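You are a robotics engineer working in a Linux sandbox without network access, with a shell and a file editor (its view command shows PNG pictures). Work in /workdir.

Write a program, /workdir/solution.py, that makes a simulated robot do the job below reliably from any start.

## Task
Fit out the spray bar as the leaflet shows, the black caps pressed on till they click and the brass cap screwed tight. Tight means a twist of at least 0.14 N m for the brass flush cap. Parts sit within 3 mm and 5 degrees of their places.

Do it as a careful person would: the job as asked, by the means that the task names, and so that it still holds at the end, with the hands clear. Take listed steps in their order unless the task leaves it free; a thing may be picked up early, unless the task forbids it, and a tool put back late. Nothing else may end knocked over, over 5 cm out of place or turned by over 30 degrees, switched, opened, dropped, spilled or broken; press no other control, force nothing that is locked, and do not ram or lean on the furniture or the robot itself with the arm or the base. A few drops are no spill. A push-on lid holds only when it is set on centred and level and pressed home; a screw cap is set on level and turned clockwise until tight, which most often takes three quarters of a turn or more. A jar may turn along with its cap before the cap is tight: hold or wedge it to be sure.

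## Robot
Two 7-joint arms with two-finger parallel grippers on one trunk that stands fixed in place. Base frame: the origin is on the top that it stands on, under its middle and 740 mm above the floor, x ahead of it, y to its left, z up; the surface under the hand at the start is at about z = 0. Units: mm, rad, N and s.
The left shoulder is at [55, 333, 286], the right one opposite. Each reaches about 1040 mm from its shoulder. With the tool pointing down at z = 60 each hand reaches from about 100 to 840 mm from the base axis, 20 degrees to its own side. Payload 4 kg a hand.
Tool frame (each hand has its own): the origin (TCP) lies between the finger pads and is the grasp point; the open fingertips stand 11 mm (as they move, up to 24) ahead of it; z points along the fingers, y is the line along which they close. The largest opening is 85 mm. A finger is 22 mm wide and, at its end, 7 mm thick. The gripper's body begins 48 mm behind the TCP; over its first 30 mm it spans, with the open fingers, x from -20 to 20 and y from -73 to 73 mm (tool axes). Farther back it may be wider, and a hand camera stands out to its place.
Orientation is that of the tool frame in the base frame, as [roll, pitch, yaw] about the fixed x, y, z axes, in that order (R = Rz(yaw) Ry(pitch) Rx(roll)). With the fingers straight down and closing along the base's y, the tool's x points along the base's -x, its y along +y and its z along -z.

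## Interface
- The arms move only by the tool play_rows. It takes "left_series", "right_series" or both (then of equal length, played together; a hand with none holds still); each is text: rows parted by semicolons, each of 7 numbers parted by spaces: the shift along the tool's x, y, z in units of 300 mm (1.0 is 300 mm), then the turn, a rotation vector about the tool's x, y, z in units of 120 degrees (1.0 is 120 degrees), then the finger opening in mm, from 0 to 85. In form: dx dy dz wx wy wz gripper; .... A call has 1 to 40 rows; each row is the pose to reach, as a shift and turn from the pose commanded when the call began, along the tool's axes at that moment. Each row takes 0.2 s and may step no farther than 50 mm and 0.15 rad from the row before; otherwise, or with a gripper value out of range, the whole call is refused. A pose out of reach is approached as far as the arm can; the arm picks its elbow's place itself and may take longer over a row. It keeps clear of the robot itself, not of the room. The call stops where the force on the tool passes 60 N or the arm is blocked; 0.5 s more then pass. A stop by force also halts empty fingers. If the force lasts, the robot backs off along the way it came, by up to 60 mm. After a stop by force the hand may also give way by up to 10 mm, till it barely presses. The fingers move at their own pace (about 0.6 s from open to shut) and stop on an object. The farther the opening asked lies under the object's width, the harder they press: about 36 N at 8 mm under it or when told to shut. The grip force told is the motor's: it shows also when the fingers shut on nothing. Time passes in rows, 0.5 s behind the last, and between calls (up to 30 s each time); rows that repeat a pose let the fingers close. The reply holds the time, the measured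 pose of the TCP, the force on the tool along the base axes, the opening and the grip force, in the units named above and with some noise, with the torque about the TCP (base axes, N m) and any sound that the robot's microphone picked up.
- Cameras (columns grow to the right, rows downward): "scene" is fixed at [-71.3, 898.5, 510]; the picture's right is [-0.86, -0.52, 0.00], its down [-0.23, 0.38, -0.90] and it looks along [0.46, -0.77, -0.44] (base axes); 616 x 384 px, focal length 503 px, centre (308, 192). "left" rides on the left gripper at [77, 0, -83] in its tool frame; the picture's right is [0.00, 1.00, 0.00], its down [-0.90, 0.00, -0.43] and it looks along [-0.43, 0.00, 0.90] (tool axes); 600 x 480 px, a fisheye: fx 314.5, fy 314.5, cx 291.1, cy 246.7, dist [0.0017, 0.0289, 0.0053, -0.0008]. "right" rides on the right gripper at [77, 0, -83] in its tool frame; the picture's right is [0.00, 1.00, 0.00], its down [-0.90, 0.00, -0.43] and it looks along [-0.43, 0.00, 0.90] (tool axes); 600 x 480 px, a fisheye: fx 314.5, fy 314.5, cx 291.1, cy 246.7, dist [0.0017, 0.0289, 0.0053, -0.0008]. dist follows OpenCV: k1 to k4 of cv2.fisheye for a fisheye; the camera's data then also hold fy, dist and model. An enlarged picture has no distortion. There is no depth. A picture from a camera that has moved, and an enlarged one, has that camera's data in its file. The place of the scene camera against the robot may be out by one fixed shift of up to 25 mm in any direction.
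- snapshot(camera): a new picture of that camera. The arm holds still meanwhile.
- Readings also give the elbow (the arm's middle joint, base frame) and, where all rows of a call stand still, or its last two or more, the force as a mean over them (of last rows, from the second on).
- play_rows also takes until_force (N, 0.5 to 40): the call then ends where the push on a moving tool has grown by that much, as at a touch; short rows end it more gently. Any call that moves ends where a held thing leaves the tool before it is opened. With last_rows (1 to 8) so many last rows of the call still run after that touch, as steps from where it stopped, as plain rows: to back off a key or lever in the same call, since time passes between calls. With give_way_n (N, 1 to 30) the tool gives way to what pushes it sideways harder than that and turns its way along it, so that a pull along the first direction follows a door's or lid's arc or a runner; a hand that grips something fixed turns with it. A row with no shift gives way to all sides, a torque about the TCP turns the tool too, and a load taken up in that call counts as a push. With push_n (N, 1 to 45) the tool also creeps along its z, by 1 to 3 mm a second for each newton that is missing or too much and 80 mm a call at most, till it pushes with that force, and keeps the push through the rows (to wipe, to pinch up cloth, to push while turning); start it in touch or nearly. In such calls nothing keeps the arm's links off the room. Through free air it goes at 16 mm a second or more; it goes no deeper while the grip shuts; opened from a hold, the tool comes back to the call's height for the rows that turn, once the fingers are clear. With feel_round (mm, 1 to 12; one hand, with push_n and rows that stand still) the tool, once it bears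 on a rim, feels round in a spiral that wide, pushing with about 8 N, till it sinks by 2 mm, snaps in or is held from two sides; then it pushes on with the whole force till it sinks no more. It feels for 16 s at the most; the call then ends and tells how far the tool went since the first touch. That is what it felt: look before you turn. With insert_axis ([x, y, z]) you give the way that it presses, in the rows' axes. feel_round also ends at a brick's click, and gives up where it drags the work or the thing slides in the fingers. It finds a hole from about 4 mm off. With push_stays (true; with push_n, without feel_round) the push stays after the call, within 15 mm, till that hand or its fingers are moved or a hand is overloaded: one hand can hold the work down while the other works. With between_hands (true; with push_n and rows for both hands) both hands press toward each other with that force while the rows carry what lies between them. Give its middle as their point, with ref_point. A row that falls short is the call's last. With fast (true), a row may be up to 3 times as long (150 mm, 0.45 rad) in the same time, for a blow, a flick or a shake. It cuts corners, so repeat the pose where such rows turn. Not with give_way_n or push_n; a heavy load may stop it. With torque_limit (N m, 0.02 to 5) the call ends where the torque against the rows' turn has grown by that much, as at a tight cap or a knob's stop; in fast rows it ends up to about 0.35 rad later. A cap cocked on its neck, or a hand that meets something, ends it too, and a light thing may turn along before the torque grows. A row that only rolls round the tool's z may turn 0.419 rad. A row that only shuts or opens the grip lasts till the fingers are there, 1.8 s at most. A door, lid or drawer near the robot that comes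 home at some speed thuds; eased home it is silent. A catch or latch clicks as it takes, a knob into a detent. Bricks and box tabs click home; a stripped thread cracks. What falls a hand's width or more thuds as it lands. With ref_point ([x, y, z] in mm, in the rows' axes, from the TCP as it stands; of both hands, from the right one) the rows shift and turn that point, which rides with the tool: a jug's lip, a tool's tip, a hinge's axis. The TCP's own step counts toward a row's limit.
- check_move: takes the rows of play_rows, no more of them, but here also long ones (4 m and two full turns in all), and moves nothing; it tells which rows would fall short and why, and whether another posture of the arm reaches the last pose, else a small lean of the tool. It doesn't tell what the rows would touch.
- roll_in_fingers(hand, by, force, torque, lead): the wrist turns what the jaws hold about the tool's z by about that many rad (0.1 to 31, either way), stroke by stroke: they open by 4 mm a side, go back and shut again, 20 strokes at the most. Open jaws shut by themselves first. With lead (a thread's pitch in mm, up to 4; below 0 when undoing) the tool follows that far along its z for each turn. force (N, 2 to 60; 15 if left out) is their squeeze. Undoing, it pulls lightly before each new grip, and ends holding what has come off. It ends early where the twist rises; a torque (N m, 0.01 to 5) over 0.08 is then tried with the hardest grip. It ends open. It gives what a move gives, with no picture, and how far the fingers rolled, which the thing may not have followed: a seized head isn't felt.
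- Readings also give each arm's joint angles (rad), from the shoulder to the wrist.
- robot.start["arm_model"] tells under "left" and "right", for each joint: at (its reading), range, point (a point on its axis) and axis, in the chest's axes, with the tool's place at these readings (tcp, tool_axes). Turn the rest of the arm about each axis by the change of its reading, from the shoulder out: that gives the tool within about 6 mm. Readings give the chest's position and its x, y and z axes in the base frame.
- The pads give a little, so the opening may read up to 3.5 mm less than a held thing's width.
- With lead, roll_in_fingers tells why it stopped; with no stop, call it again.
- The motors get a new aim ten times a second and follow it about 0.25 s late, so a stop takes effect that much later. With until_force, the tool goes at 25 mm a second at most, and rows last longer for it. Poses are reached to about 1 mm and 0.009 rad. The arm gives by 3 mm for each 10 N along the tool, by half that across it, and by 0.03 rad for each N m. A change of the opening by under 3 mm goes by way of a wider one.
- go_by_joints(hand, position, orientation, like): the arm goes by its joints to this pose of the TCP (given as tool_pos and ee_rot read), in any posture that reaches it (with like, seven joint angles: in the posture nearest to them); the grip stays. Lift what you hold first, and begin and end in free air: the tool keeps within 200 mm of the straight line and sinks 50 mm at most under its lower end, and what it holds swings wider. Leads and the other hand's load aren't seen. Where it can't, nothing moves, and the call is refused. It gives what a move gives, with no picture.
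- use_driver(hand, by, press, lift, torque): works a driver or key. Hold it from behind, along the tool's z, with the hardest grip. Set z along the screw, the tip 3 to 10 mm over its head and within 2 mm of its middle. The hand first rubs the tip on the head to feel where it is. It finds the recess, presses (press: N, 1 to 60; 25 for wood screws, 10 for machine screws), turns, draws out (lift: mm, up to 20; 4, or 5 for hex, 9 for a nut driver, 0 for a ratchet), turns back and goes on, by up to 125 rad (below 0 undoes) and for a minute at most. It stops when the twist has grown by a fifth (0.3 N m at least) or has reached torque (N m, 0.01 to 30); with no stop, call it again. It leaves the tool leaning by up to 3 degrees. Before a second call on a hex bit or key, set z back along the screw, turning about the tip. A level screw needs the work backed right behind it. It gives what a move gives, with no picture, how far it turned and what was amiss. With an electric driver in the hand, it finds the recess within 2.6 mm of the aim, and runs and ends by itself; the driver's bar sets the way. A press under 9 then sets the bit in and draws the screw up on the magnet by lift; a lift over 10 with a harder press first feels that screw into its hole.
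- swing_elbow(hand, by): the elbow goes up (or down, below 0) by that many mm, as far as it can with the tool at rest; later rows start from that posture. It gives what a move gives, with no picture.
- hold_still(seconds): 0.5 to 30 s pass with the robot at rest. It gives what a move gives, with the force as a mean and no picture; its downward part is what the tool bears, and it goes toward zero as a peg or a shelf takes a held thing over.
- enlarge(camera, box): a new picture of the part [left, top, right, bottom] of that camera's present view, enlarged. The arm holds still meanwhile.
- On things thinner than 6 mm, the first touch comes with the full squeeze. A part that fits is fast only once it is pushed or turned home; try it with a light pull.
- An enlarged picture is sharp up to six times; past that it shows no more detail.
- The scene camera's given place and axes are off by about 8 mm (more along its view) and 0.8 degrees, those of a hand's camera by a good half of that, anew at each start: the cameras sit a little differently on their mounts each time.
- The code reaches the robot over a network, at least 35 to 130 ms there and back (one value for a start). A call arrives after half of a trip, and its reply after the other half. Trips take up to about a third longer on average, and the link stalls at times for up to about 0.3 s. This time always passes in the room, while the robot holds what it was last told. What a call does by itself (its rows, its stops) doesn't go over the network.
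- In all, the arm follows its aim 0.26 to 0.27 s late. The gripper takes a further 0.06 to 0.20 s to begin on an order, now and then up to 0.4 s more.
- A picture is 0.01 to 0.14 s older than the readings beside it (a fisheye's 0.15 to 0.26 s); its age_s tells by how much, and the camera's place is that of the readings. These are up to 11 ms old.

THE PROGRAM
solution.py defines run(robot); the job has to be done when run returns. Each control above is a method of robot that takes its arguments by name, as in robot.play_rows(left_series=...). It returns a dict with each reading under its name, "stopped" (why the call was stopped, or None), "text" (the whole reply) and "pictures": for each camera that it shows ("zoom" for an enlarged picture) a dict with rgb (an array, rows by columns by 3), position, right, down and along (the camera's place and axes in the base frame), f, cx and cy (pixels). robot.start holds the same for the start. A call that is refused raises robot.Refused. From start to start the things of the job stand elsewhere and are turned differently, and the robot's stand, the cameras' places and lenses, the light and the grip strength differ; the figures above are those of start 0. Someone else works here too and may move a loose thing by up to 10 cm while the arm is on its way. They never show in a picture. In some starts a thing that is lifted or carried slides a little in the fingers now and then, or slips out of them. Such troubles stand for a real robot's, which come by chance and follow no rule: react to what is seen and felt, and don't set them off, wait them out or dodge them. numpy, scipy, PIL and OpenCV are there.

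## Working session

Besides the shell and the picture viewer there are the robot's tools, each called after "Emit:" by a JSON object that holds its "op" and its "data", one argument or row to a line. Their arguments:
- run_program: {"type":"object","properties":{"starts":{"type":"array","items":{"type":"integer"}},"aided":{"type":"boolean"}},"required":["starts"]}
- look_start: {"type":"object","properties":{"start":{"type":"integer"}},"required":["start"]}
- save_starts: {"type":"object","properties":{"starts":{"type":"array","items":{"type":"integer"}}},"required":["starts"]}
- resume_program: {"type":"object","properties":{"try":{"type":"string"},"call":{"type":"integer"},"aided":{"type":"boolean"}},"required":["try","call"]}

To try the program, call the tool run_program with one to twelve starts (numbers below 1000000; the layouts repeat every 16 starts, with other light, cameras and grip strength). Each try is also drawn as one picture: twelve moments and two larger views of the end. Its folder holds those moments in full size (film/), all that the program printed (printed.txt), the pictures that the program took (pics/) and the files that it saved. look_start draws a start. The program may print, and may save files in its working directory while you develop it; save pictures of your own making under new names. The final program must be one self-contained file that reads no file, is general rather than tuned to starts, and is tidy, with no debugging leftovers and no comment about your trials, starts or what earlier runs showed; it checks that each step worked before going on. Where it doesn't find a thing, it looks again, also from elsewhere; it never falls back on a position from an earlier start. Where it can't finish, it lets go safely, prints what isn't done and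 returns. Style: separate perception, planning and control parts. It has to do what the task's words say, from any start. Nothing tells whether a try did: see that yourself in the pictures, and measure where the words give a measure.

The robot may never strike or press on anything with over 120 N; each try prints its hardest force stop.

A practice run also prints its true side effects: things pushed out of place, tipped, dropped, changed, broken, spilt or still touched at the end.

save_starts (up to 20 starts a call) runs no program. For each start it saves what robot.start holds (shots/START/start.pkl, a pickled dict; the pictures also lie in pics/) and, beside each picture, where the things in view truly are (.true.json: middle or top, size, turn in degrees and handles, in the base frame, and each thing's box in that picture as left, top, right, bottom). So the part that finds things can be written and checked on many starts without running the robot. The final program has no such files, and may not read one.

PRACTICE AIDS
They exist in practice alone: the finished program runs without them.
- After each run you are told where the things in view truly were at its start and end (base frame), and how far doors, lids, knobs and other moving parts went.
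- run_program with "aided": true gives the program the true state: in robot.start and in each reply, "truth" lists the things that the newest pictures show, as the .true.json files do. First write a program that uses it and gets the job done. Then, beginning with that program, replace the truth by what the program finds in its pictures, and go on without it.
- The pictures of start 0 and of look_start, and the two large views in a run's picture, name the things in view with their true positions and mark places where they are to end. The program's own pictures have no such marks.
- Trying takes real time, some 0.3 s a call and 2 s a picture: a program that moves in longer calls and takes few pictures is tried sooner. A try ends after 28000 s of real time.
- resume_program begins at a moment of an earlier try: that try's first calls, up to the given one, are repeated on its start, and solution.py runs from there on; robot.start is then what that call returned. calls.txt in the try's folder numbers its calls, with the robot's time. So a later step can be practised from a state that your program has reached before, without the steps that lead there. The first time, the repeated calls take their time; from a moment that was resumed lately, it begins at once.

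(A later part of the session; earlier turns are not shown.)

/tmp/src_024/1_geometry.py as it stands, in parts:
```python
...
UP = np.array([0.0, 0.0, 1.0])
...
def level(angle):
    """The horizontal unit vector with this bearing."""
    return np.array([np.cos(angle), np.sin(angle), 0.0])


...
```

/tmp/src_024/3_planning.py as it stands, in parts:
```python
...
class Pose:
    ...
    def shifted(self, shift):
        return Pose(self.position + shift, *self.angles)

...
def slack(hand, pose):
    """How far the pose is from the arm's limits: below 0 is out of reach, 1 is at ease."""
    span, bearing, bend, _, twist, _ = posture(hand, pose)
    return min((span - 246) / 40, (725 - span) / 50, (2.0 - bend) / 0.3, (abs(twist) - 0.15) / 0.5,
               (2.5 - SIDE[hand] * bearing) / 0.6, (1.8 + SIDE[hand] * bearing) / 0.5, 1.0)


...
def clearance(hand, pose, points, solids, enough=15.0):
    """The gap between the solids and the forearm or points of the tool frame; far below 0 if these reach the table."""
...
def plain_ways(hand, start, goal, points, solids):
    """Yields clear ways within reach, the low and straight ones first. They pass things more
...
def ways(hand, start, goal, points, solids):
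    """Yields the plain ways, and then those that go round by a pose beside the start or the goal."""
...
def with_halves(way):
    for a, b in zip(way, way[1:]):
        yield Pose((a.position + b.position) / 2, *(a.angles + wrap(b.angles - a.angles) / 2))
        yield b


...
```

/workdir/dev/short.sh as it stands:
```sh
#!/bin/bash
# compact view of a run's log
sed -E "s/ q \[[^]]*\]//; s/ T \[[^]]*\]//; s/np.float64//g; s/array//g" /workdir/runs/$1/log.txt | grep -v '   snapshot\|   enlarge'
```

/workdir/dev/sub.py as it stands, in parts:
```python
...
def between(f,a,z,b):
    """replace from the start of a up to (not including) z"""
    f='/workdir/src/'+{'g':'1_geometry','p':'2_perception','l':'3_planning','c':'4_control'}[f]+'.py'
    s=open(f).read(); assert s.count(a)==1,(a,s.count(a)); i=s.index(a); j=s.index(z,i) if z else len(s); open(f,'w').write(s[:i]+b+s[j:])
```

Emit:
{"op": "run_program", "data": {
  "starts": [108,106,204,215,202,214,203,209]
}}

```text
start 108: the program ran to its end; ended at 591 s after 500 calls; force stops 0; side effects: none; picture: runs/024_start108/film.png
truly, at the start (base frame, mm): nozzle strainer middle [84.0, -67.0, 15.0], turned -97.0 degrees; red nozzle tip middle [519.0, -354.0, 13.0], turned -165.0 degrees; nozzle strainer middle [197.0, -145.0, 15.0], turned 49.0 degrees; blue nozzle tip middle [274.0, -388.0, 13.0], turned -146.0 degrees; nozzle strainer middle [270.0, -241.0, 15.0], turned 112.0 degrees; yellow nozzle tip middle [422.0, -149.0, 13.0], turned -118.0 degrees; nozzle strainer middle [358.0, -216.0, 15.0], turned -77.0 degrees; blue nozzle tip middle [595.0, -523.0, 13.0], turned -59.0 degrees; nozzle strainer middle [190.0, -36.0, 15.0], turned 109.0 degrees; red nozzle tip middle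 [718.0, -248.0, 13.0], turned -121.0 degrees; quick cap middle [329.0, -7.0, 13.0], turned -114.0 degrees; quick cap middle [452.0, -208.0, 13.0], turned -151.0 degrees; quick cap middle [401.0, -493.0, 13.0], turned -55.0 degrees; quick cap middle [293.0, -323.0, 13.0], turned 3.0 degrees; brass flush cap middle [301.0, -424.0, 11.0], turned -70.0 degrees; leaflet middle [524.0, 5.0, 133.0], turned -44.0 degrees
truly, at the end (base frame, mm): nozzle strainer middle [259.0, -167.0, 59.0], turned -60.0 degrees; red nozzle tip middle [356.0, -264.0, 79.0], turned -165.0 degrees; blue nozzle tip middle [324.0, -232.0, 79.0], turned -172.0 degrees; nozzle strainer middle [292.0, -199.0, 59.0], turned -162.0 degrees; yellow nozzle tip middle [292.0, -199.0, 79.0], turned -73.0 degrees; blue nozzle tip middle [259.0, -166.0, 79.0], turned -59.0 degrees; nozzle strainer middle [226.0, -134.0, 59.0], turned 128.0 degrees; red nozzle tip middle [226.0, -135.0, 79.0], turned 179.0 degrees; quick cap middle [226.0, -134.0, 67.0], turned -25.0 degrees; quick cap middle [259.0, -167.0, 67.0], turned 12.0 degrees; quick cap middle [324.0, -232.0, 67.0], turned -151.0 degrees; quick cap middle [291.0, -199.0, 67.0], turned -10.0 degrees; quick cap middle [356.0, -264.0, 67.0], turned -57.0 degrees; brass flush cap middle [389.0, -297.0, 65.0], turned -28.0 degrees; leaflet middle [524.0, 5.0, 133.0], turned -44.0 degrees; strainer holder middle [180.0, 81.0, 12.0], turned -45.0 degrees
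The spray bar is fitted out; the brass cap took a twist of 0.21 N m.
sim 591 s, real 677 s, cpu 72 s, calls 500

start 106: the program ran to its end; ended at 702 s after 513 calls; force stops 0; side effects: none; picture: runs/024_start106/film.png
truly, at the start (base frame, mm): nozzle strainer middle [162.0, 282.0, 15.0], turned 124.0 degrees; red nozzle tip middle [217.0, -153.0, 13.0], turned -109.0 degrees; nozzle strainer middle [375.0, 108.0, 15.0], turned -99.0 degrees; blue nozzle tip middle [383.0, 46.0, 13.0], turned 152.0 degrees; nozzle strainer middle [94.0, 513.0, 15.0], turned -77.0 degrees; yellow nozzle tip middle [204.0, -110.0, 13.0], turned 149.0 degrees; nozzle strainer middle [354.0, 540.0, 8.0], turned -72.0 degrees; blue nozzle tip middle [384.0, -271.0, 13.0], turned 157.0 degrees; nozzle strainer middle [314.0, 285.0, 15.0], turned 128.0 degrees; red nozzle tip middle [308.0, 12.0, 13.0], turned -31.0 degrees; quick cap middle [342.0, 234.0, 13.0], turned -146.0 degrees; quick cap middle [226.0, 397.0, 13.0], turned 116.0 degrees; quick cap middle [484.0, 531.0, 13.0], turned 88.0 degrees; quick cap middle [311.0, 173.0, 13.0], turned -10.0 degrees; quick cap middle [178.0, 89.0, 13.0], turned 169.0 degrees; brass flush cap middle [132.0, -132.0, 11.0], turned -44.0 degrees
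truly, at the end (base frame, mm): red nozzle tip middle [215.0, 245.0, 79.0], turned 93.0 degrees; blue nozzle tip middle [215.0, 108.0, 79.0], turned -169.0 degrees; nozzle strainer middle [215.0, 245.0, 59.0], turned 168.0 degrees; yellow nozzle tip middle [215.0, 153.0, 79.0], turned 179.0 degrees; blue nozzle tip middle [215.0, 200.0, 79.0], turned -99.0 degrees; red nozzle tip middle [215.0, 61.0, 79.0], turned -20.0 degrees; quick cap middle [215.0, 61.0, 67.0], turned -133.0 degrees; quick cap middle [215.0, 199.0, 67.0], turned 20.0 degrees; quick cap middle [215.0, 153.0, 67.0], turned 72.0 degrees; quick cap middle [215.0, 107.0, 67.0], turned -13.0 degrees; quick cap middle [215.0, 245.0, 67.0], turned -87.0 degrees; brass flush cap middle [215.0, 15.0, 65.0], turned -5.0 degrees; strainer holder middle [317.0, 459.0, 12.0], turned -84.0 degrees
Trying again: a blue tip is no longer where it was
The spray bar is fitted out; the brass cap took a twist of 0.21 N m.
sim 702 s, real 775 s, cpu 76 s, calls 513

start 204: the program ran to its end; ended at 619 s after 503 calls; force stops 0; side effects: none; picture: runs/024_start204/film.png
truly, at the start (base frame, mm): nozzle strainer middle [84.0, -67.0, 15.0], turned -97.0 degrees; red nozzle tip middle [519.0, -354.0, 13.0], turned -165.0 degrees; nozzle strainer middle [197.0, -145.0, 15.0], turned 49.0 degrees; blue nozzle tip middle [274.0, -388.0, 13.0], turned -146.0 degrees; nozzle strainer middle [270.0, -241.0, 15.0], turned 112.0 degrees; yellow nozzle tip middle [422.0, -149.0, 13.0], turned -118.0 degrees; nozzle strainer middle [358.0, -216.0, 15.0], turned -77.0 degrees; blue nozzle tip middle [595.0, -523.0, 13.0], turned -59.0 degrees; nozzle strainer middle [190.0, -36.0, 15.0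], turned 109.0 degrees; red nozzle tip middle [718.0, -248.0, 13.0], turned -121.0 degrees; quick cap middle [329.0, -7.0, 13.0], turned -114.0 degrees; quick cap middle [452.0, -208.0, 13.0], turned -151.0 degrees; quick cap middle [401.0, -493.0, 13.0], turned -55.0 degrees; quick cap middle [293.0, -323.0, 13.0], turned 3.0 degrees; brass flush cap middle [301.0, -424.0, 11.0], turned -70.0 degrees; leaflet middle [524.0, 5.0, 133.0], turned -44.0 degrees
truly, at the end (base frame, mm): nozzle strainer middle [259.0, -166.0, 59.0], turned -60.0 degrees; red nozzle tip middle [356.0, -264.0, 79.0], turned -165.0 degrees; blue nozzle tip middle [323.0, -232.0, 79.0], turned -171.0 degrees; yellow nozzle tip middle [291.0, -199.0, 79.0], turned -74.0 degrees; blue nozzle tip middle [259.0, -166.0, 79.0], turned -59.0 degrees; red nozzle tip middle [226.0, -135.0, 79.0], turned 179.0 degrees; quick cap middle [259.0, -167.0, 67.0], turned -24.0 degrees; quick cap middle [226.0, -134.0, 67.0], turned -2.0 degrees; quick cap middle [324.0, -232.0, 67.0], turned -150.0 degrees; quick cap middle [291.0, -199.0, 67.0], turned -56.0 degrees; quick cap middle [356.0, -264.0, 67.0], turned -42.0 degrees; brass flush cap middle [389.0, -297.0, 65.0], turned -14.0 degrees; leaflet middle [524.0, 5.0, 133.0], turned -44.0 degrees; strainer holder middle [180.0, 81.0, 12.0], turned -45.0 degrees
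Trying again: the right hand did not get there: out of reach
The spray bar is fitted out; the brass cap took a twist of 0.21 N m.
sim 619 s, real 686 s, cpu 75 s, calls 503

start 215: the program ran to its end; ended at 659 s after 504 calls; force stops 0; side effects: none; picture: runs/024_start215/film.png
truly, at the start (base frame, mm): nozzle strainer middle [451.0, 618.0, 15.0], turned 18.0 degrees; red nozzle tip middle [317.0, -397.0, 13.0], turned -179.0 degrees; nozzle strainer middle [260.0, 421.0, 15.0], turned 150.0 degrees; blue nozzle tip middle [251.0, -309.0, 13.0], turned -111.0 degrees; nozzle strainer middle [188.0, 258.0, 15.0], turned 6.0 degrees; yellow nozzle tip middle [369.0, 90.0, 13.0], turned 158.0 degrees; nozzle strainer middle [95.0, 227.0, 15.0], turned -120.0 degrees; blue nozzle tip middle [131.0, 181.0, 13.0], turned -69.0 degrees; nozzle strainer middle [371.0, 357.0, 9.0], turned 47.0 degrees; red nozzle tip middle [53.0, -79.0, 13.0], turned 9.0 degrees; quick cap middle [362.0, 159.0, 13.0], turned 56.0 degrees; quick cap middle [301.0, 108.0, 13.0], turned 168.0 degrees; quick cap middle [315.0, 325.0, 13.0], turned -111.0 degrees; quick cap middle [192.0, 167.0, 13.0], turned -39.0 degrees; quick cap middle [280.0, -104.0, 13.0], turned -146.0 degrees; brass flush cap middle [570.0, -154.0, 11.0], turned 152.0 degrees
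truly, at the end (base frame, mm): red nozzle tip middle [265.0, 244.0, 79.0], turned -165.0 degrees; blue nozzle tip middle [265.0, 107.0, 79.0], turned 101.0 degrees; nozzle strainer middle [265.0, 245.0, 59.0], turned -48.0 degrees; yellow nozzle tip middle [265.0, 153.0, 79.0], turned 159.0 degrees; blue nozzle tip middle [265.0, 199.0, 79.0], turned -88.0 degrees; red nozzle tip middle [265.0, 60.0, 79.0], turned -22.0 degrees; quick cap middle [265.0, 199.0, 67.0], turned 40.0 degrees; quick cap middle [265.0, 61.0, 67.0], turned -102.0 degrees; quick cap middle [265.0, 245.0, 67.0], turned 103.0 degrees; quick cap middle [265.0, 153.0, 67.0], turned -114.0 degrees; quick cap middle [265.0, 107.0, 67.0], turned -146.0 degrees; brass flush cap middle [265.0, 15.0, 65.0], turned 106.0 degrees; strainer holder middle [411.0, 394.0, 12.0], turned -98.0 degrees
The spray bar is fitted out; the brass cap took a twist of 0.21 N m.
sim 659 s, real 714 s, cpu 74 s, calls 504

start 202: the program ran to its end; ended at 657 s after 498 calls; force stops 0; side effects: none; picture: runs/024_start202/film.png
truly, at the start (base frame, mm): nozzle strainer middle [162.0, 282.0, 15.0], turned 124.0 degrees; red nozzle tip middle [217.0, -153.0, 13.0], turned -109.0 degrees; nozzle strainer middle [375.0, 108.0, 15.0], turned -99.0 degrees; blue nozzle tip middle [383.0, 46.0, 13.0], turned 152.0 degrees; nozzle strainer middle [95.0, 513.0, 15.0], turned -77.0 degrees; yellow nozzle tip middle [204.0, -110.0, 13.0], turned 149.0 degrees; nozzle strainer middle [354.0, 540.0, 8.0], turned -72.0 degrees; blue nozzle tip middle [383.0, -271.0, 13.0], turned 157.0 degrees; nozzle strainer middle [314.0, 285.0, 15.0], turned 128.0 degrees; red nozzle tip middle [308.0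, 12.0, 13.0], turned -31.0 degrees; quick cap middle [342.0, 234.0, 13.0], turned -146.0 degrees; quick cap middle [226.0, 397.0, 13.0], turned 116.0 degrees; quick cap middle [484.0, 531.0, 13.0], turned 88.0 degrees; quick cap middle [311.0, 173.0, 13.0], turned -10.0 degrees; quick cap middle [178.0, 89.0, 13.0], turned 169.0 degrees; brass flush cap middle [132.0, -132.0, 11.0], turned -44.0 degrees
truly, at the end (base frame, mm): red nozzle tip middle [215.0, 245.0, 79.0], turned 92.0 degrees; blue nozzle tip middle [215.0, 107.0, 79.0], turned -163.0 degrees; yellow nozzle tip middle [215.0, 153.0, 79.0], turned 148.0 degrees; blue nozzle tip middle [215.0, 199.0, 79.0], turned -112.0 degrees; red nozzle tip middle [215.0, 61.0, 79.0], turned -21.0 degrees; quick cap middle [215.0, 153.0, 67.0], turned -145.0 degrees; quick cap middle [215.0, 199.0, 67.0], turned 25.0 degrees; quick cap middle [215.0, 245.0, 67.0], turned 118.0 degrees; quick cap middle [215.0, 107.0, 67.0], turned -12.0 degrees; quick cap middle [215.0, 61.0, 67.0], turned 78.0 degrees; brass flush cap middle [215.0, 15.0, 65.0], turned -34.0 degrees; strainer holder middle [317.0, 459.0, 12.0], turned -84.0 degrees
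The spray bar is fitted out; the brass cap took a twist of 0.21 N m.
sim 656 s, real 706 s, cpu 72 s, calls 498

start 214: the program ran to its end; ended at 721 s after 550 calls; force stops 0; side effects: none; picture: runs/024_start214/film.png
truly, at the start (base frame, mm): nozzle strainer middle [242.0, 246.0, 15.0], turned -35.0 degrees; red nozzle tip middle [493.0, -119.0, 9.0], turned 129.0 degrees; nozzle strainer middle [354.0, 111.0, 21.0], turned -51.0 degrees; blue nozzle tip middle [301.0, -302.0, 13.0], turned -57.0 degrees; nozzle strainer middle [234.0, 373.0, 15.0], turned 154.0 degrees; yellow nozzle tip middle [340.0, -144.0, 13.0], turned 54.0 degrees; nozzle strainer middle [144.0, 30.0, 15.0], turned -68.0 degrees; blue nozzle tip middle [404.0, -15.0, 13.0], turned -34.0 degrees; nozzle strainer middle [236.0, 101.0, 15.0], turned -61.0 degrees; red nozzle tip middle [108.0, -97.0, 13.0], turned 54.0 degrees; quick cap middle [500.0, 474.0, 13.0], turned -54.0 degrees; quick cap middle [116.0, 195.0, 13.0], turned 134.0 degrees; quick cap middle [431.0, 138.0, 13.0], turned 76.0 degrees; quick cap middle [264.0, -176.0, 13.0], turned 60.0 degrees; quick cap middle [276.0, 10.0, 13.0], turned 36.0 degrees; brass flush cap middle [421.0, 79.0, 11.0], turned -124.0 degrees
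truly, at the end (base frame, mm): red nozzle tip middle [315.0, 144.0, 79.0], turned -71.0 degrees; blue nozzle tip middle [315.0, 98.0, 79.0], turned -25.0 degrees; yellow nozzle tip middle [315.0, 54.0, 79.0], turned 55.0 degrees; blue nozzle tip middle [315.0, 6.0, 79.0], turned -34.0 degrees; red nozzle tip middle [315.0, -39.0, 79.0], turned 151.0 degrees; quick cap middle [315.0, 53.0, 67.0], turned -54.0 degrees; quick cap middle [315.0, 99.0, 67.0], turned 149.0 degrees; quick cap middle [315.0, 145.0, 67.0], turned 76.0 degrees; quick cap middle [315.0, -39.0, 67.0], turned 59.0 degrees; quick cap middle [315.0, 7.0, 67.0], turned -53.0 degrees; brass flush cap middle [315.0, -85.0, 65.0], turned 168.0 degrees; strainer holder middle [435.0, 330.0, 12.0], turned -90.0 degrees; nozzle holder middle [474.0, -242.0, 8.0], turned -71.0 degrees
Trying again: the red tip is not under the hand
Trying again: the brass cap slipped out of the fingers
The spray bar is fitted out; the brass cap took a twist of 0.21 N m.
sim 721 s, real 803 s, cpu 117 s, calls 550

start 203: the program ran to its end; ended at 634 s after 506 calls; force stops 0; side effects: none; picture: runs/024_start203/film.png
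truly, at the start (base frame, mm): nozzle strainer middle [298.0, 339.0, 15.0], turned 4.0 degrees; red nozzle tip middle [301.0, -301.0, 9.0], turned -126.0 degrees; nozzle strainer middle [318.0, 147.0, 15.0], turned 128.0 degrees; blue nozzle tip middle [239.0, -445.0, 13.0], turned -95.0 degrees; nozzle strainer middle [472.0, 446.0, 15.0], turned 36.0 degrees; yellow nozzle tip middle [500.0, -172.0, 13.0], turned -107.0 degrees; nozzle strainer middle [375.0, 166.0, 15.0], turned -149.0 degrees; blue nozzle tip middle [295.0, 42.0, 13.0], turned 133.0 degrees; nozzle strainer middle [390.0, 89.0, 15.0], turned 175.0 degrees; red nozzle tip middle [236.0, -216.0, 13.0], turned -4.0 degrees; quick cap middle [366.0, -9.0, 13.0], turned -170.0 degrees; quick cap middle [317.0, 285.0, 13.0], turned -13.0 degrees; quick cap middle [338.0, 540.0, 13.0], turned -98.0 degrees; quick cap middle [496.0, -285.0, 13.0], turned -85.0 degrees; quick cap middle [235.0, -160.0, 13.0], turned -30.0 degrees; brass flush cap middle [241.0, -326.0, 11.0], turned -150.0 degrees
truly, at the end (base frame, mm): red nozzle tip middle [265.0, 146.0, 79.0], turned -12.0 degrees; yellow nozzle tip middle [265.0, 54.0, 79.0], turned -107.0 degrees; red nozzle tip middle [265.0, -39.0, 79.0], turned 46.0 degrees; quick cap middle [265.0, 7.0, 67.0], turned -79.0 degrees; quick cap middle [265.0, 145.0, 67.0], turned -58.0 degrees; quick cap middle [265.0, 99.0, 67.0], turned -105.0 degrees; quick cap middle [265.0, 53.0, 67.0], turned -85.0 degrees; quick cap middle [265.0, -39.0, 67.0], turned -45.0 degrees; brass flush cap middle [265.0, -85.0, 65.0], turned -85.0 degrees; strainer holder middle [385.0, 330.0, 12.0], turned -90.0 degrees; nozzle holder middle [354.0, -251.0, 8.0], turned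 -83.0 degrees; leaflet middle [537.0, 153.0, 133.0], turned -91.0 degrees
The spray bar is fitted out; the brass cap took a twist of 0.21 N m.
sim 634 s, real 728 s, cpu 82 s, calls 506

start 209: the program ran to its end; ended at 592 s after 496 calls; force stops 0; side effects: sb cap2 on the floor; picture: runs/024_start209/film.png
truly, at the start (base frame, mm): nozzle strainer middle [134.0, 269.0, 15.0], turned -98.0 degrees; red nozzle tip middle [313.0, -265.0, 13.0], turned 115.0 degrees; nozzle strainer middle [176.0, 272.0, 15.0], turned 36.0 degrees; blue nozzle tip middle [435.0, -68.0, 13.0], turned -116.0 degrees; nozzle strainer middle [345.0, 346.0, 15.0], turned -131.0 degrees; yellow nozzle tip middle [196.0, 96.0, 13.0], turned -77.0 degrees; nozzle strainer middle [368.0, 236.0, 9.0], turned 96.0 degrees; blue nozzle tip middle [323.0, -97.0, 13.0], turned -17.0 degrees; nozzle strainer middle [364.0, 115.0, 15.0], turned 177.0 degrees; red nozzle tip middle [351.0, -40.0, 13.0], turned -9.0 degrees; quick cap middle [574.0, 509.0, 13.0], turned -170.0 degrees; quick cap middle [126.0, 29.0, 13.0], turned -105.0 degrees; quick cap middle [304.0, 511.0, 13.0], turned -24.0 degrees; quick cap middle [371.0, 44.0, 13.0], turned 105.0 degrees; quick cap middle [522.0, -290.0, 13.0], turned 126.0 degrees; brass flush cap middle [121.0, -223.0, 11.0], turned -2.0 degrees
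truly, at the end (base frame, mm): red nozzle tip middle [265.0, 196.0, 79.0], turned -50.0 degrees; blue nozzle tip middle [265.0, 150.0, 79.0], turned -101.0 degrees; yellow nozzle tip middle [265.0, 103.0, 79.0], turned -27.0 degrees; nozzle strainer middle [265.0, 195.0, 59.0], turned 88.0 degrees; blue nozzle tip middle [264.0, 57.0, 79.0], turned -16.0 degrees; red nozzle tip middle [265.0, 11.0, 79.0], turned -9.0 degrees; quick cap middle [265.0, 149.0, 67.0], turned -169.0 degrees; quick cap middle [265.0, 57.0, 67.0], turned -18.0 degrees; quick cap middle [265.0, 11.0, 67.0], turned 90.0 degrees; quick cap middle [265.0, 103.0, 67.0], turned 126.0 degrees; brass flush cap middle [121.0, -223.0, 11.0], turned -2.0 degrees; strainer holder middle [405.0, 312.0, 12.0], turned -87.0 degrees; nozzle holder middle [385.0, -220.0, 8.0], turned -90.0 degrees
Trying again: the black cap slipped out of the fingers
Stopping: no black cap was found.
Not done: black cap on port 1, brass cap on port 6, tightening the brass cap.
sim 592 s, real 670 s, cpu 95 s, calls 496
```

```bash
cd /workdir && dev/short.sh 024_start209 > /tmp/s.txt; n=$(grep -n "slipped" /tmp/s.txt | head -1 | cut -d: -f1); sed -n "$((n-22)),$((n+25))p" /tmp/s.txt | cut -c1-230
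```

```text
353   t=424.6 play r 5 {'until_force': 5} [263.7 103.2 112.7] [-90.4   0.    0. ] F [0.5, 0.3, 0.3] w 30.2 40.5 
354   t=425.4 play r 1 {'until_force': 5} [264.7 103.8 111.7] [-90.4   0.    0. ] F [-0.7, -0.1, 0.6] w 30.2 40.8 
355   t=426.1 play r 1 {'until_force': 5} [265.  102.9 111.6] [-90.   0.   0.] F [1.1, -0.2, -0.3] w 30.2 40.7 
356   t=428.7 play r 10 {'until_force': 9} [265.2 103.   87.8] [-90.4   0.    0.1] F [-0.8, -1.5, 5.0] w 30.2 40.7 
357   t=430.1 play r 4 {'until_force': 22} [264.9 103.3  87. ] [-90.4   0.    0.1] F [-2.5, -3.2, 14.9] w 30.2 40.1 {'heard': 'snap'}
  LETGO right black cap 2 foot-port [ 0.2  0.4 54.3] F [-2.5 -3.2 14.9] yaw -90 lean 0
358   t=431.5 play r 1  [264.9 103.2  86.9] [-90.4   0.   -0. ] F [0.0, -0.1, -0.5] w 38.8 0.0 
359   t=432.5 play r 2  [265.7 102.9 130.1] [-90.4   0.   -0. ] F [0.5, -0.3, 0.1] w 38.8 0.1 
      fit_on_port Fit(part=black cap[264.5 103.3  53.8][-0.01 -0.    1.  ], quality=0.7560571432113647) 0.1s
> examine (black cap[304.8 512.2   0. ][0. 0. 1.], 'left')
362   t=436.3 play r 15  [ 373.4 -443.1  381.4] [-89.8   0.   -0.2] F [0.0, 0.1, 0.6] w 38.8 0.2 
364   t=438.4 play l 7  [306.3 504.2 153.7] [90.   0.1  0. ] F [0.3, 0.1, -0.5] w 49.5 0.2 
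      locate Fit(part=black cap[304.6 509.7   0. ][-0.  0.  1.], quality=0.8815484046936035) 0.3s
< plan ('left', Grasp(hand='left', pose=[304.6 509.7  30. ][90.  0.  0.], held=black cap[ 0.  0. 30.][ 0.  0. -1.], width=30, opening=44, way_out=([0., 0., 1.])), Placing(pose=[265.2 148.4  85.3][450.   0.   0.], port=1)) 0.1s
368   t=441.2 play l 3  [304.  511.   63.7] [90.1  0.  -0.1] F [0.8, 0.8, 1.2] w 43.8 0.1 
      locate Fit(part=black cap[304.3 509.4  -0. ][-0.  0.  1.], quality=0.9067831039428711) 0.4s
370   t=443.9 play l 8 {'until_force': 5} [306.7 509.2  30.6] [90.   0.  -0.1] F [-0.4, 0.6, 0.0] w 43.8 0.0 
371   t=445.1 play l 1  [306.7 509.2  30.8] [90.   0.  -0.1] F [-0.5, -0.3, -0.1] w 30.1 40.6 
      fit_held_part q 0.94 shift [-0.45  0.2   0.61] tilt [-0.  0.  0.] 0.1s
      gauge_held_part excess 0.8 0.1s
373   t=446.3 play l 2  [307.  509.4  76.8] [90.   0.  -0.1] F [0.3, 0.6, -0.5] w 30.1 40.7 
375   t=449.1 play l 15  [278.9 270.4 156.2] [90.1 -0.5 -0.2] F [0.5, -0.7, -0.3] w 0.0 32.7 {'stopped': 'row 11: the held thing left the ', 'heard': 'thud'}
!! Trying again: the black cap slipped out of the fingers
  LETGO left black cap 0 foot-port [ 13.9  76.5 125.4] F [ 0.5 -0.7 -0.3] yaw 90 lean 0
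376   t=450.3 play l 1  [279.  270.7 156.2] [90.1 -0.5 -0.2] F [0.2, 0.2, -0.2] w 23.9 0.1 
377   t=451.5 play l 3  [278.5 272.4 230.3] [90.1 -0.4 -0.3] F [0.7, 0.0, 0.1] w 23.9 0.1 {'heard': 'thud, thud'}
> examine (black cap[579.3 509.9   0. ][0. 0. 1.], 'left')
380   t=455.6 play l 14  [579.4 497.2 152.4] [90.   0.1  0.1] F [0.1, -0.1, -0.6] w 49.8 0.1 
      locate Fit(part=black cap[574.3 508.1   0. ][-0.  0.  1.], quality=0.8842136859893799) 0.4s
< plan ('left', Grasp(hand='left', pose=[574.2 508.1  30. ][90.  0.  0.], held=black cap[ 0.  0. 30.][ 0.  0. -1.], width=30, opening=44, way_out=([0., 0., 1.])), Placing(pose=[265.2 148.4  85.3][450.   0.   0.], port=1)) 0.1s
384   t=458.4 play l 3  [573.6 510.3  63.3] [90.   0.1  0.1] F [-0.7, -0.4, -0.6] w 43.7 0.1 
      locate Fit(part=black cap[573.7 507.6  -0. ][-0.  0.  1.], quality=0.8260031342506409) 0.5s
386   t=461.1 play l 8 {'until_force': 5} [575.  508.8  30.4] [90.  0. -0.] F [0.3, -0.3, -0.2] w 43.7 0.1 
387   t=462.3 play l 1  [575.4 508.4  30.9] [90.  -0.4  0.2] F [0.7, 0.1, -0.2] w 29.7 40.9 
      fit_held_part q 0.93 shift [-0.12  0.19  0.4 ] tilt [ 0.  0. -0.] 0.1s
      gauge_held_part excess 0.5 0.1s
389   t=463.6 play l 2  [573.9 508.1  75.8] [90.  -0.4  0.1] F [0.2, 0.6, -0.4] w 29.7 40.8 
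391   t=467.7 play l 17  [266.4 150.4 133.1] [90.  -0.4  0. ] F [0.6, 0.1, 0.5] w 29.7 40.8 
      fit_held_part q 0.95 shift [-0.39  0.2   0.48] tilt [ 0.  0. -0.] 0.1s
> seat (black cap[ 0.7  0.  31.3][-0.01 -0.   -1.  ], Placing(pose=[265.2 148.8  86.6][450.  -0.   0.], port=1), ([265.15, 148.39,  63.4 ]), ([ 0.03, -0.3 ,  0.37]))
393   t=469.5 play l 5 {'until_force': 5} [265.6 147.7 109.8] [90.  -0.4  0.1] F [-0.3, 0.0, -0.3] w 29.7 41.4 
394   t=470.3 play l 1 {'until_force': 5} [265.1 148.7 110.4] [90.  -0.4  0. ] F [-0.5, 0.1, -0.1] w 29.7 41.0 
395   t=472.9 play l 10 {'until_force': 9} [265.  149.3  85.8] [89.5 -0.2 -0. ] F [-1.8, -1.4, 6.1] w 29.7 41.1 
396   t=474.2 play l 4 {'until_force': 22} [264.9 148.5  84.8] [89.4 -0.2 -0.2] F [-3.7, -0.8, 23.9] w 29.7 40.8 {'heard': 'snap'}
  LETGO left black cap 1 foot-port [-0.1 -0.7 53.9] F [-3.7 -0.8 23.9] yaw 89 lean 0
397   t=475.9 play l 1  [264.8 148.6  84.8] [89.4 -0.2 -0.2] F [0.2, 0.0, -0.1] w 39.6 0.0 
398   t=476.9 play l 2  [264.3 150.7 127.3] [89.4 -0.1 -0.3] F [-0.2, 0.9, 0.1] w 39.6 0.0 
      fit_on_port Fit(part=black cap[265.1 148.3  52.3][-0.01 -0.    1.  ], quality=0.6769267320632935) 0.1s
```

View /workdir/runs/024_start209/film.png

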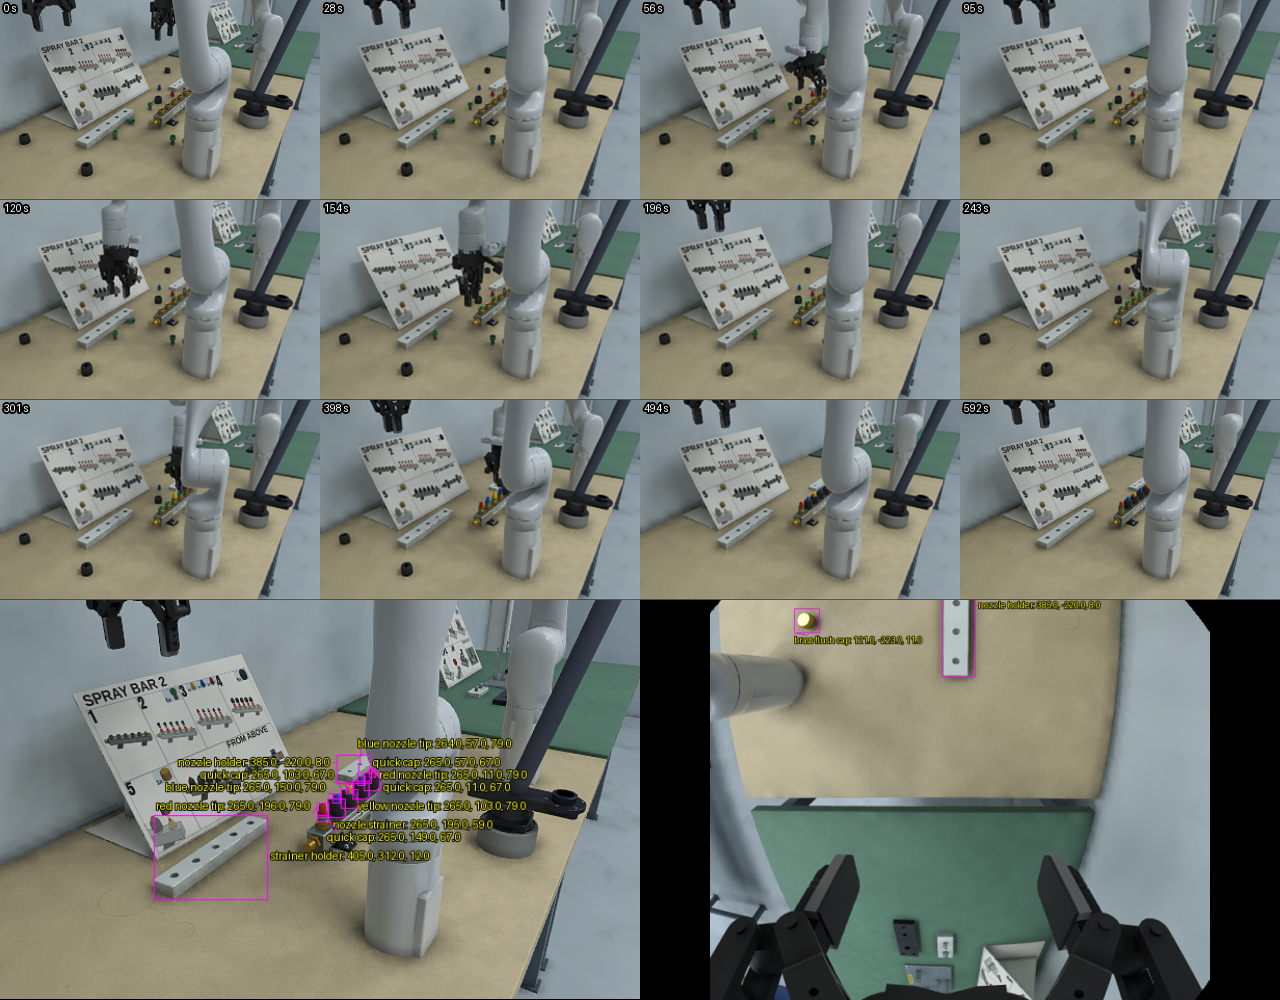

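```bash
cd /workdir && for r in runs/0{12,13,14,15,16,17,18,19,24}_start*; do [ -f $r/log.txt ] || continue; grep -n "slipped" $r/log.txt | cut -d: -f1 | while read n; do echo "== $r"; sed -n "$((n-3)),$((n+3))p" $r/log.txt | sed 's/ T \[[^]]*\]//; s/ q \[[^]]*\]//' | cut -c1-200; done; done 2>/dev/null | head -120
```

```text
== runs/014_start10
      fit_held_part q 0.67 shift [-1.03  0.2   3.1 ] tilt [ 0. -0. -0.] 0.1s
      gauge_held_part excess 3.2 0.1s
540   t=613.8 play l 2  [263.   51.1  72.6] [ 0.1 29.5 -0.9] F [-0.6, 0.0, -0.4] w 0.0 22.1 {'stopped': 'row 2 : the held thing left the '}
!! Trying again: the black cap slipped out of the fingers
  LETGO left black cap 0 foot-port [ 18.7 -10.8  58.5] F [-0.6  0.  -0.4] yaw 0 lean 30
541   t=615.0 play l 1  [262.9  51.   72.6] [ 0.1 29.5 -0.8] F [0.3, 0.2, -0.7] w 24.0 0.1 
542   t=616.3 play l 4  [262.5  52.8 149.9] [ 0.2 29.4 -0.9] F [0.1, -0.1, -0.2] w 24.0 0.2 
== runs/017_start8
      gauge_held_part excess 1.0 0.1s
153   t=209.7 play l 2  [557.8 468.6  89.1] [-90.1  -0.1  -0.1] F [-0.9, -0.7, -0.3] w 19.2 16.0 
155   t=212.6 play l 11  [348.3 194.9 113.7] [-90.    0.1   0. ] F [0.4, 0.1, 0.0] w 0.2 19.1 {'stopped': 'row 11: the held thing left the '}
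!! Trying again: the strainer slipped out of the fingers
  LETGO left strainer 0 foot-port [33.7 -1.2 70.1] F [0.4 0.1 0. ] yaw -90 lean 0
156   t=213.9 play l 1  [348.8 195.4 113.7] [-89.9   0.    0. ] F [0.6, 0.1, 0.8] w 24.3 0.2 
157   t=214.9 play l 2  [347.4 196.4 150.1] [-90.    0.    0.1] F [-0.4, -0.4, 0.1] w 24.3 0.1 
== runs/019_start103
      gauge_held_part excess 1.2 0.1s
153   t=237.6 play l 2  [264.2 420.8  90. ] [180.   -9.9   0.2] F [0.0, -0.2, -1.1] w 19.7 26.9 
155   t=240.3 play l 18  [263.2 295.8 143.9] [138.  -10.   -0.2] F [0.3, -0.2, 0.0] w 0.0 21.7 {'stopped': 'row 10: the held thing left the ', 'heard': 'thud'}
!! Trying again: the strainer slipped out of the fingers
  LETGO left strainer 0 foot-port [-3.6 53.4 98.4] F [ 0.3 -0.2  0. ] yaw 138 lean -10
156   t=241.4 play l 1  [263.  296.3 143.7] [138.  -10.   -0.3] F [0.0, 0.0, -1.1] w 24.2 0.1 
157   t=242.2 play l 1  [264.  295.6 151. ] [138.  -10.   -0.3] F [-0.3, 0.7, -1.1] w 24.2 0.1 
== runs/019_start103
      gauge_held_part excess 0.8 0.1s
278   t=390.7 play l 2  [ 56.9 -82.2  81.9] [120.4  -9.9   0. ] F [0.0, -0.3, 0.2] w 13.1 26.5 
280   t=393.4 play l 9  [260.9  59.5 116.4] [89.9 -9.9  0.4] F [0.2, 0.2, 0.1] w 0.0 21.6 {'stopped': 'row 9 : the held thing left the '}
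!! Trying again: the red tip slipped out of the fingers
  LETGO left red tip 4 foot-port [-4.3  1.4 81.4] F [0.2 0.2 0.1] yaw 90 lean -10
281   t=394.6 play l 1  [260.8  59.4 116.4] [89.9 -9.9  0.3] F [0.0, 0.4, 0.2] w 24.1 0.1 
282   t=395.7 play l 2  [261.3  58.3 149.9] [89.9 -9.8  0.3] F [0.0, -0.5, -0.5] w 24.1 0.0 
== runs/019_start106
      gauge_held_part excess 1.2 0.1s
210   t=294.9 play r 2  [382.   47.   84.1] [-44.1  -0.1   0. ] F [-0.2, 0.2, 0.0] w 13.4 33.8 
212   t=297.9 play r 10  [214.  104.5 120.4] [-89.9  -0.2   0.1] F [-0.5, 0.2, -0.5] w 0.1 24.9 {'stopped': 'row 10: the held thing left the '}
!! Trying again: the blue tip slipped out of the fingers
  LETGO right blue tip 3 foot-port [-0. -2. 82.] F [-0.5  0.2 -0.5] yaw -90 lean 0
213   t=299.1 play r 1  [214.  104.4 120.4] [-89.9  -0.2   0.1] F [0.9, -0.9, -0.3] w 23.9 0.1 
214   t=300.1 play r 2  [214.1 104.3 152.4] [-89.9  -0.1   0.1] F [0.2, 0.8, -0.1] w 23.9 0.0 
== runs/019_start111
      gauge_held_part excess 1.5 0.1s
106   t=139.8 play l 2  [206.  272.6  91.9] [164.7 -19.9   0.3] F [0.3, 0.5, 0.2] w 19.1 23.0 
108   t=142.8 play l 13  [287.4 251.7 119. ] [108.4 -20.1   0.4] F [0.6, 1.0, 0.8] w 0.3 18.3 {'stopped': 'row 11: the held thing left the '}
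!! Trying again: the strainer slipped out of the fingers
  LETGO left strainer 1 foot-port [-28.2   9.6  72.9] F [0.6 1.  0.8] yaw 108 lean -20
109   t=144.2 play l 1  [287.5 251.7 119.2] [108.5 -20.1   0.4] F [-0.6, -0.2, -0.6] w 24.0 0.1 
110   t=145.2 play l 2  [286.5 251.8 151.8] [108.5 -20.    0.4] F [-1.2, 0.6, -1.1] w 24.0 0.0 
== runs/019_start111
      fit_held_part q 0.95 shift [ 0.2  -0.3   0.28] tilt [-0.01  0.    0.  ] 0.1s
      gauge_held_part excess 0.3 0.1s
442   t=577.2 play l 2  [540.  567.2  76.6] [90.2  0.1  0.2] F [-0.1, -0.5, 0.7] w 14.8 2.4 
!! Trying again: the black cap slipped out of the fingers
  LETGO left black cap 0 foot-port [225.  270.1  45.1] F [-0.1 -0.5  0.7] yaw 90 lean 0
443   t=578.2 play l 1  [540.1 567.2  76.6] [90.2  0.   0.2] F [0.9, 0.5, 0.1] w 24.1 0.0 
444   t=579.5 play l 3  [539.8 569.3 150.8] [90.3  0.   0.1] F [-0.6, 0.5, 0.0] w 24.1 0.0 
== runs/024_start209
      gauge_held_part excess 0.8 0.1s
373   t=446.3 play l 2  [307.  509.4  76.8] [90.   0.  -0.1] F [0.3, 0.6, -0.5] w 30.1 40.7 
375   t=449.1 play l 15  [278.9 270.4 156.2] [90.1 -0.5 -0.2] F [0.5, -0.7, -0.3] w 0.0 32.7 {'stopped': 'row 11: the held thing left the ', 'heard': 'thud'}
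!! Trying again: the black cap slipped out of the fingers
  LETGO left black cap 0 foot-port [ 13.9  76.5 125.4] F [ 0.5 -0.7 -0.3] yaw 90 lean 0
376   t=450.3 play l 1  [279.  270.7 156.2] [90.1 -0.5 -0.2] F [0.2, 0.2, -0.2] w 23.9 0.1 
377   t=451.5 play l 3  [278.5 272.4 230.3] [90.1 -0.4 -0.3] F [0.7, 0.0, 0.1] w 23.9 0.1 {'heard': 'thud, thud'}
== runs/024_start214
      fit_held_part q 0.91 shift [ 0.31 -0.13  0.06] tilt [-0.03 -0.    0.  ] 0.1s
      gauge_held_part excess 0.1 0.1s
444   t=526.5 play l 2  [421.4  80.5  72.7] [90.2 -0.1 -0.3] F [0.5, -0.9, -1.0] w 0.1 20.5 
!! Trying again: the brass cap slipped out of the fingers
  LETGO left brass cap 1 foot-port [107.  -19.   44.2] F [ 0.5 -0.9 -1. ] yaw 90 lean 0
445   t=527.5 play l 1  [421.6  80.4  72.6] [90.2 -0.1 -0.3] F [0.2, 1.2, 0.6] w 23.8 0.0 
446   t=528.9 play l 4  [422.9  80.3 150.9] [90.2  0.  -0.3] F [0.1, -0.2, 0.2] w 23.8 0.0 
```

```bash
cd /workdir && cat dev/sub.py && cat dev/t17.py && python3 - <<'E'
import sys; sys.path.insert(0,'dev')
from sub import *
between(l, 'def ways(hand, start, goal, points, solids):', 'def with_halves(way):', '''def ways(hand, start, goal, points, solids, via=()):
    """Yields the way through the given poses, then the plain ways, and last those that go round by
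    a pose beside the start or the goal."""
    def is_free(stop, least_gap=13.0):
        return slack(hand, stop) > 0.15 and clearance(hand, stop, points, solids) > least_gap - 1

    def through(stops):
        way = []
        for a, b in zip([start] + stops, stops + [goal]):
            leg = next(plain_ways(hand, a, b, points, solids), None)
            if leg is None:
                return
            way += leg
        yield way

    if via and is_free(via[-1]):
        yield from through([stop for stop in via if is_free(stop)])
    yield from plain_ways(hand, start, goal, points, solids)
    detours = [(end, end.shifted(reach * level(bearing) + 20 * UP))
               for reach in (100, 240) for end in (start, goal) for bearing in np.arange(8) * np.pi / 4]
    detours = [stop for end, stop in detours if is_free(stop, max(13.0, clearance(hand, end, points, solids)))]
    detours.sort(key=lambda stop: sum(np.linalg.norm(stop.position - end.position) for end in (start, goal)))
    for stop in detours[:12]:
        yield from through([stop])


''')
E
grep -n "def ways" -A32 src/3_planning.py | tail -12
```

```text
def sub(f,a,b,n=1):
    f='/workdir/src/'+{'g':'1_geometry','p':'2_perception','l':'3_planning','c':'4_control'}[f]+'.py'
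    s=open(f).read(); assert s.count(a)>=1,(f,a); assert n==0 or s.count(a)==n,(f,a,s.count(a)); open(f,'w').write(s.replace(a,b))
def between(f,a,z,b):
    """replace from the start of a up to (not including) z"""
    f='/workdir/src/'+{'g':'1_geometry','p':'2_perception','l':'3_planning','c':'4_control'}[f]+'.py'
    s=open(f).read(); assert s.count(a)==1,(a,s.count(a)); i=s.index(a); j=s.index(z,i) if z else len(s); open(f,'w').write(s[:i]+b+s[j:])
from lib import *
Part.__repr__ = lambda p: '%s%s%s' % (p.kind, p.foot.round(1), p.axis.round(2))
Pose.__repr__ = lambda p: '%s%s' % (p.position.round(1), np.degrees(p.angles).round(0))
def scene_of(run,k):
    st=pickle.load(open(f'/workdir/runs/{run}/state_{k}.pkl','rb')); sc=Scene()
    for h in SIDE: sc.bars[h]=sc.bar=Bar(*st['bars'][h])
    sc.leaflet, sc.table, sc.wall, sc.racks = st['leaflet'], Solid(st['table']), [Solid(w) for w in st['wall']], st['racks']
    sc.loose = {Part(k, f, a): e for k, f, a, e in st['loose']}
    sc.fitted = [[sc.bar.seated(k, i) for k in s] for i, s in enumerate(st['fitted'])]
    return sc
def test(sc,p,ports=(0,),depth=0):
    for q in list(sc.loose):
        if apart(p,q)<22: del sc.loose[q]
    hand=hand_for(p.middle,'right'); t=time.time()
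    g,pl=next(tasks(p,{h:home(h,sc.wall) for h in SIDE},hand,sc,ports),(None,None))
    if g is None: print(' '*depth*4,p,'NONE','%.1fs'%(time.time()-t)); return
    w=next(ways(g.hand,g.pose.raised(50),pl.pose.raised(40),tool_skin(g.width,g.held),sc.solids()),None)
    print(' '*depth*4,p,'|',*g[:3],round(g.width,1),'fl %.1f'%free_length(g.held,g.width),'|',*pl,w and len(w),'%.1fs'%(time.time()-t))
    if pl.port is None and depth<2: test(sc,pl.pose.to_room(g.held),ports,depth+1)
if __name__=='__main__':
    test(scene_of('014_start7',0),Part('strainer',[381.5,347.9,6.2],[-.71,.67,.19]),(0,1,2))
    sc=scene_of('014_start6',1)
    test(sc,Part('red tip',[414.9,-40.6,11.9],[.48,.84,-.26]),(0,4))
    for a in range(6):
      for ports in ((0,),(4,)): test(sc,resting_poses('red tip',np.array([493,-119.]),[a*1.05])[2],ports)
273-# ---- Holding a part and putting it down ----
274-
275-Grasp = namedtuple("Grasp", "hand pose held width opening way_out")
276-Placing = namedtuple("Placing", "pose port")
277-OVER_GRASP, OVER_ENTRY = 35.0, 10.0
278-
279-
280-def swing(held):
281-    """The lean of the tool at which a held part stands upright."""
282-    return np.arctan2(held.axis[0], -held.axis[2])
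283-
284-Traceback (most recent call last):
  File "<stdin>", line 3, in <module>
NameError: name 'l' is not defined
```

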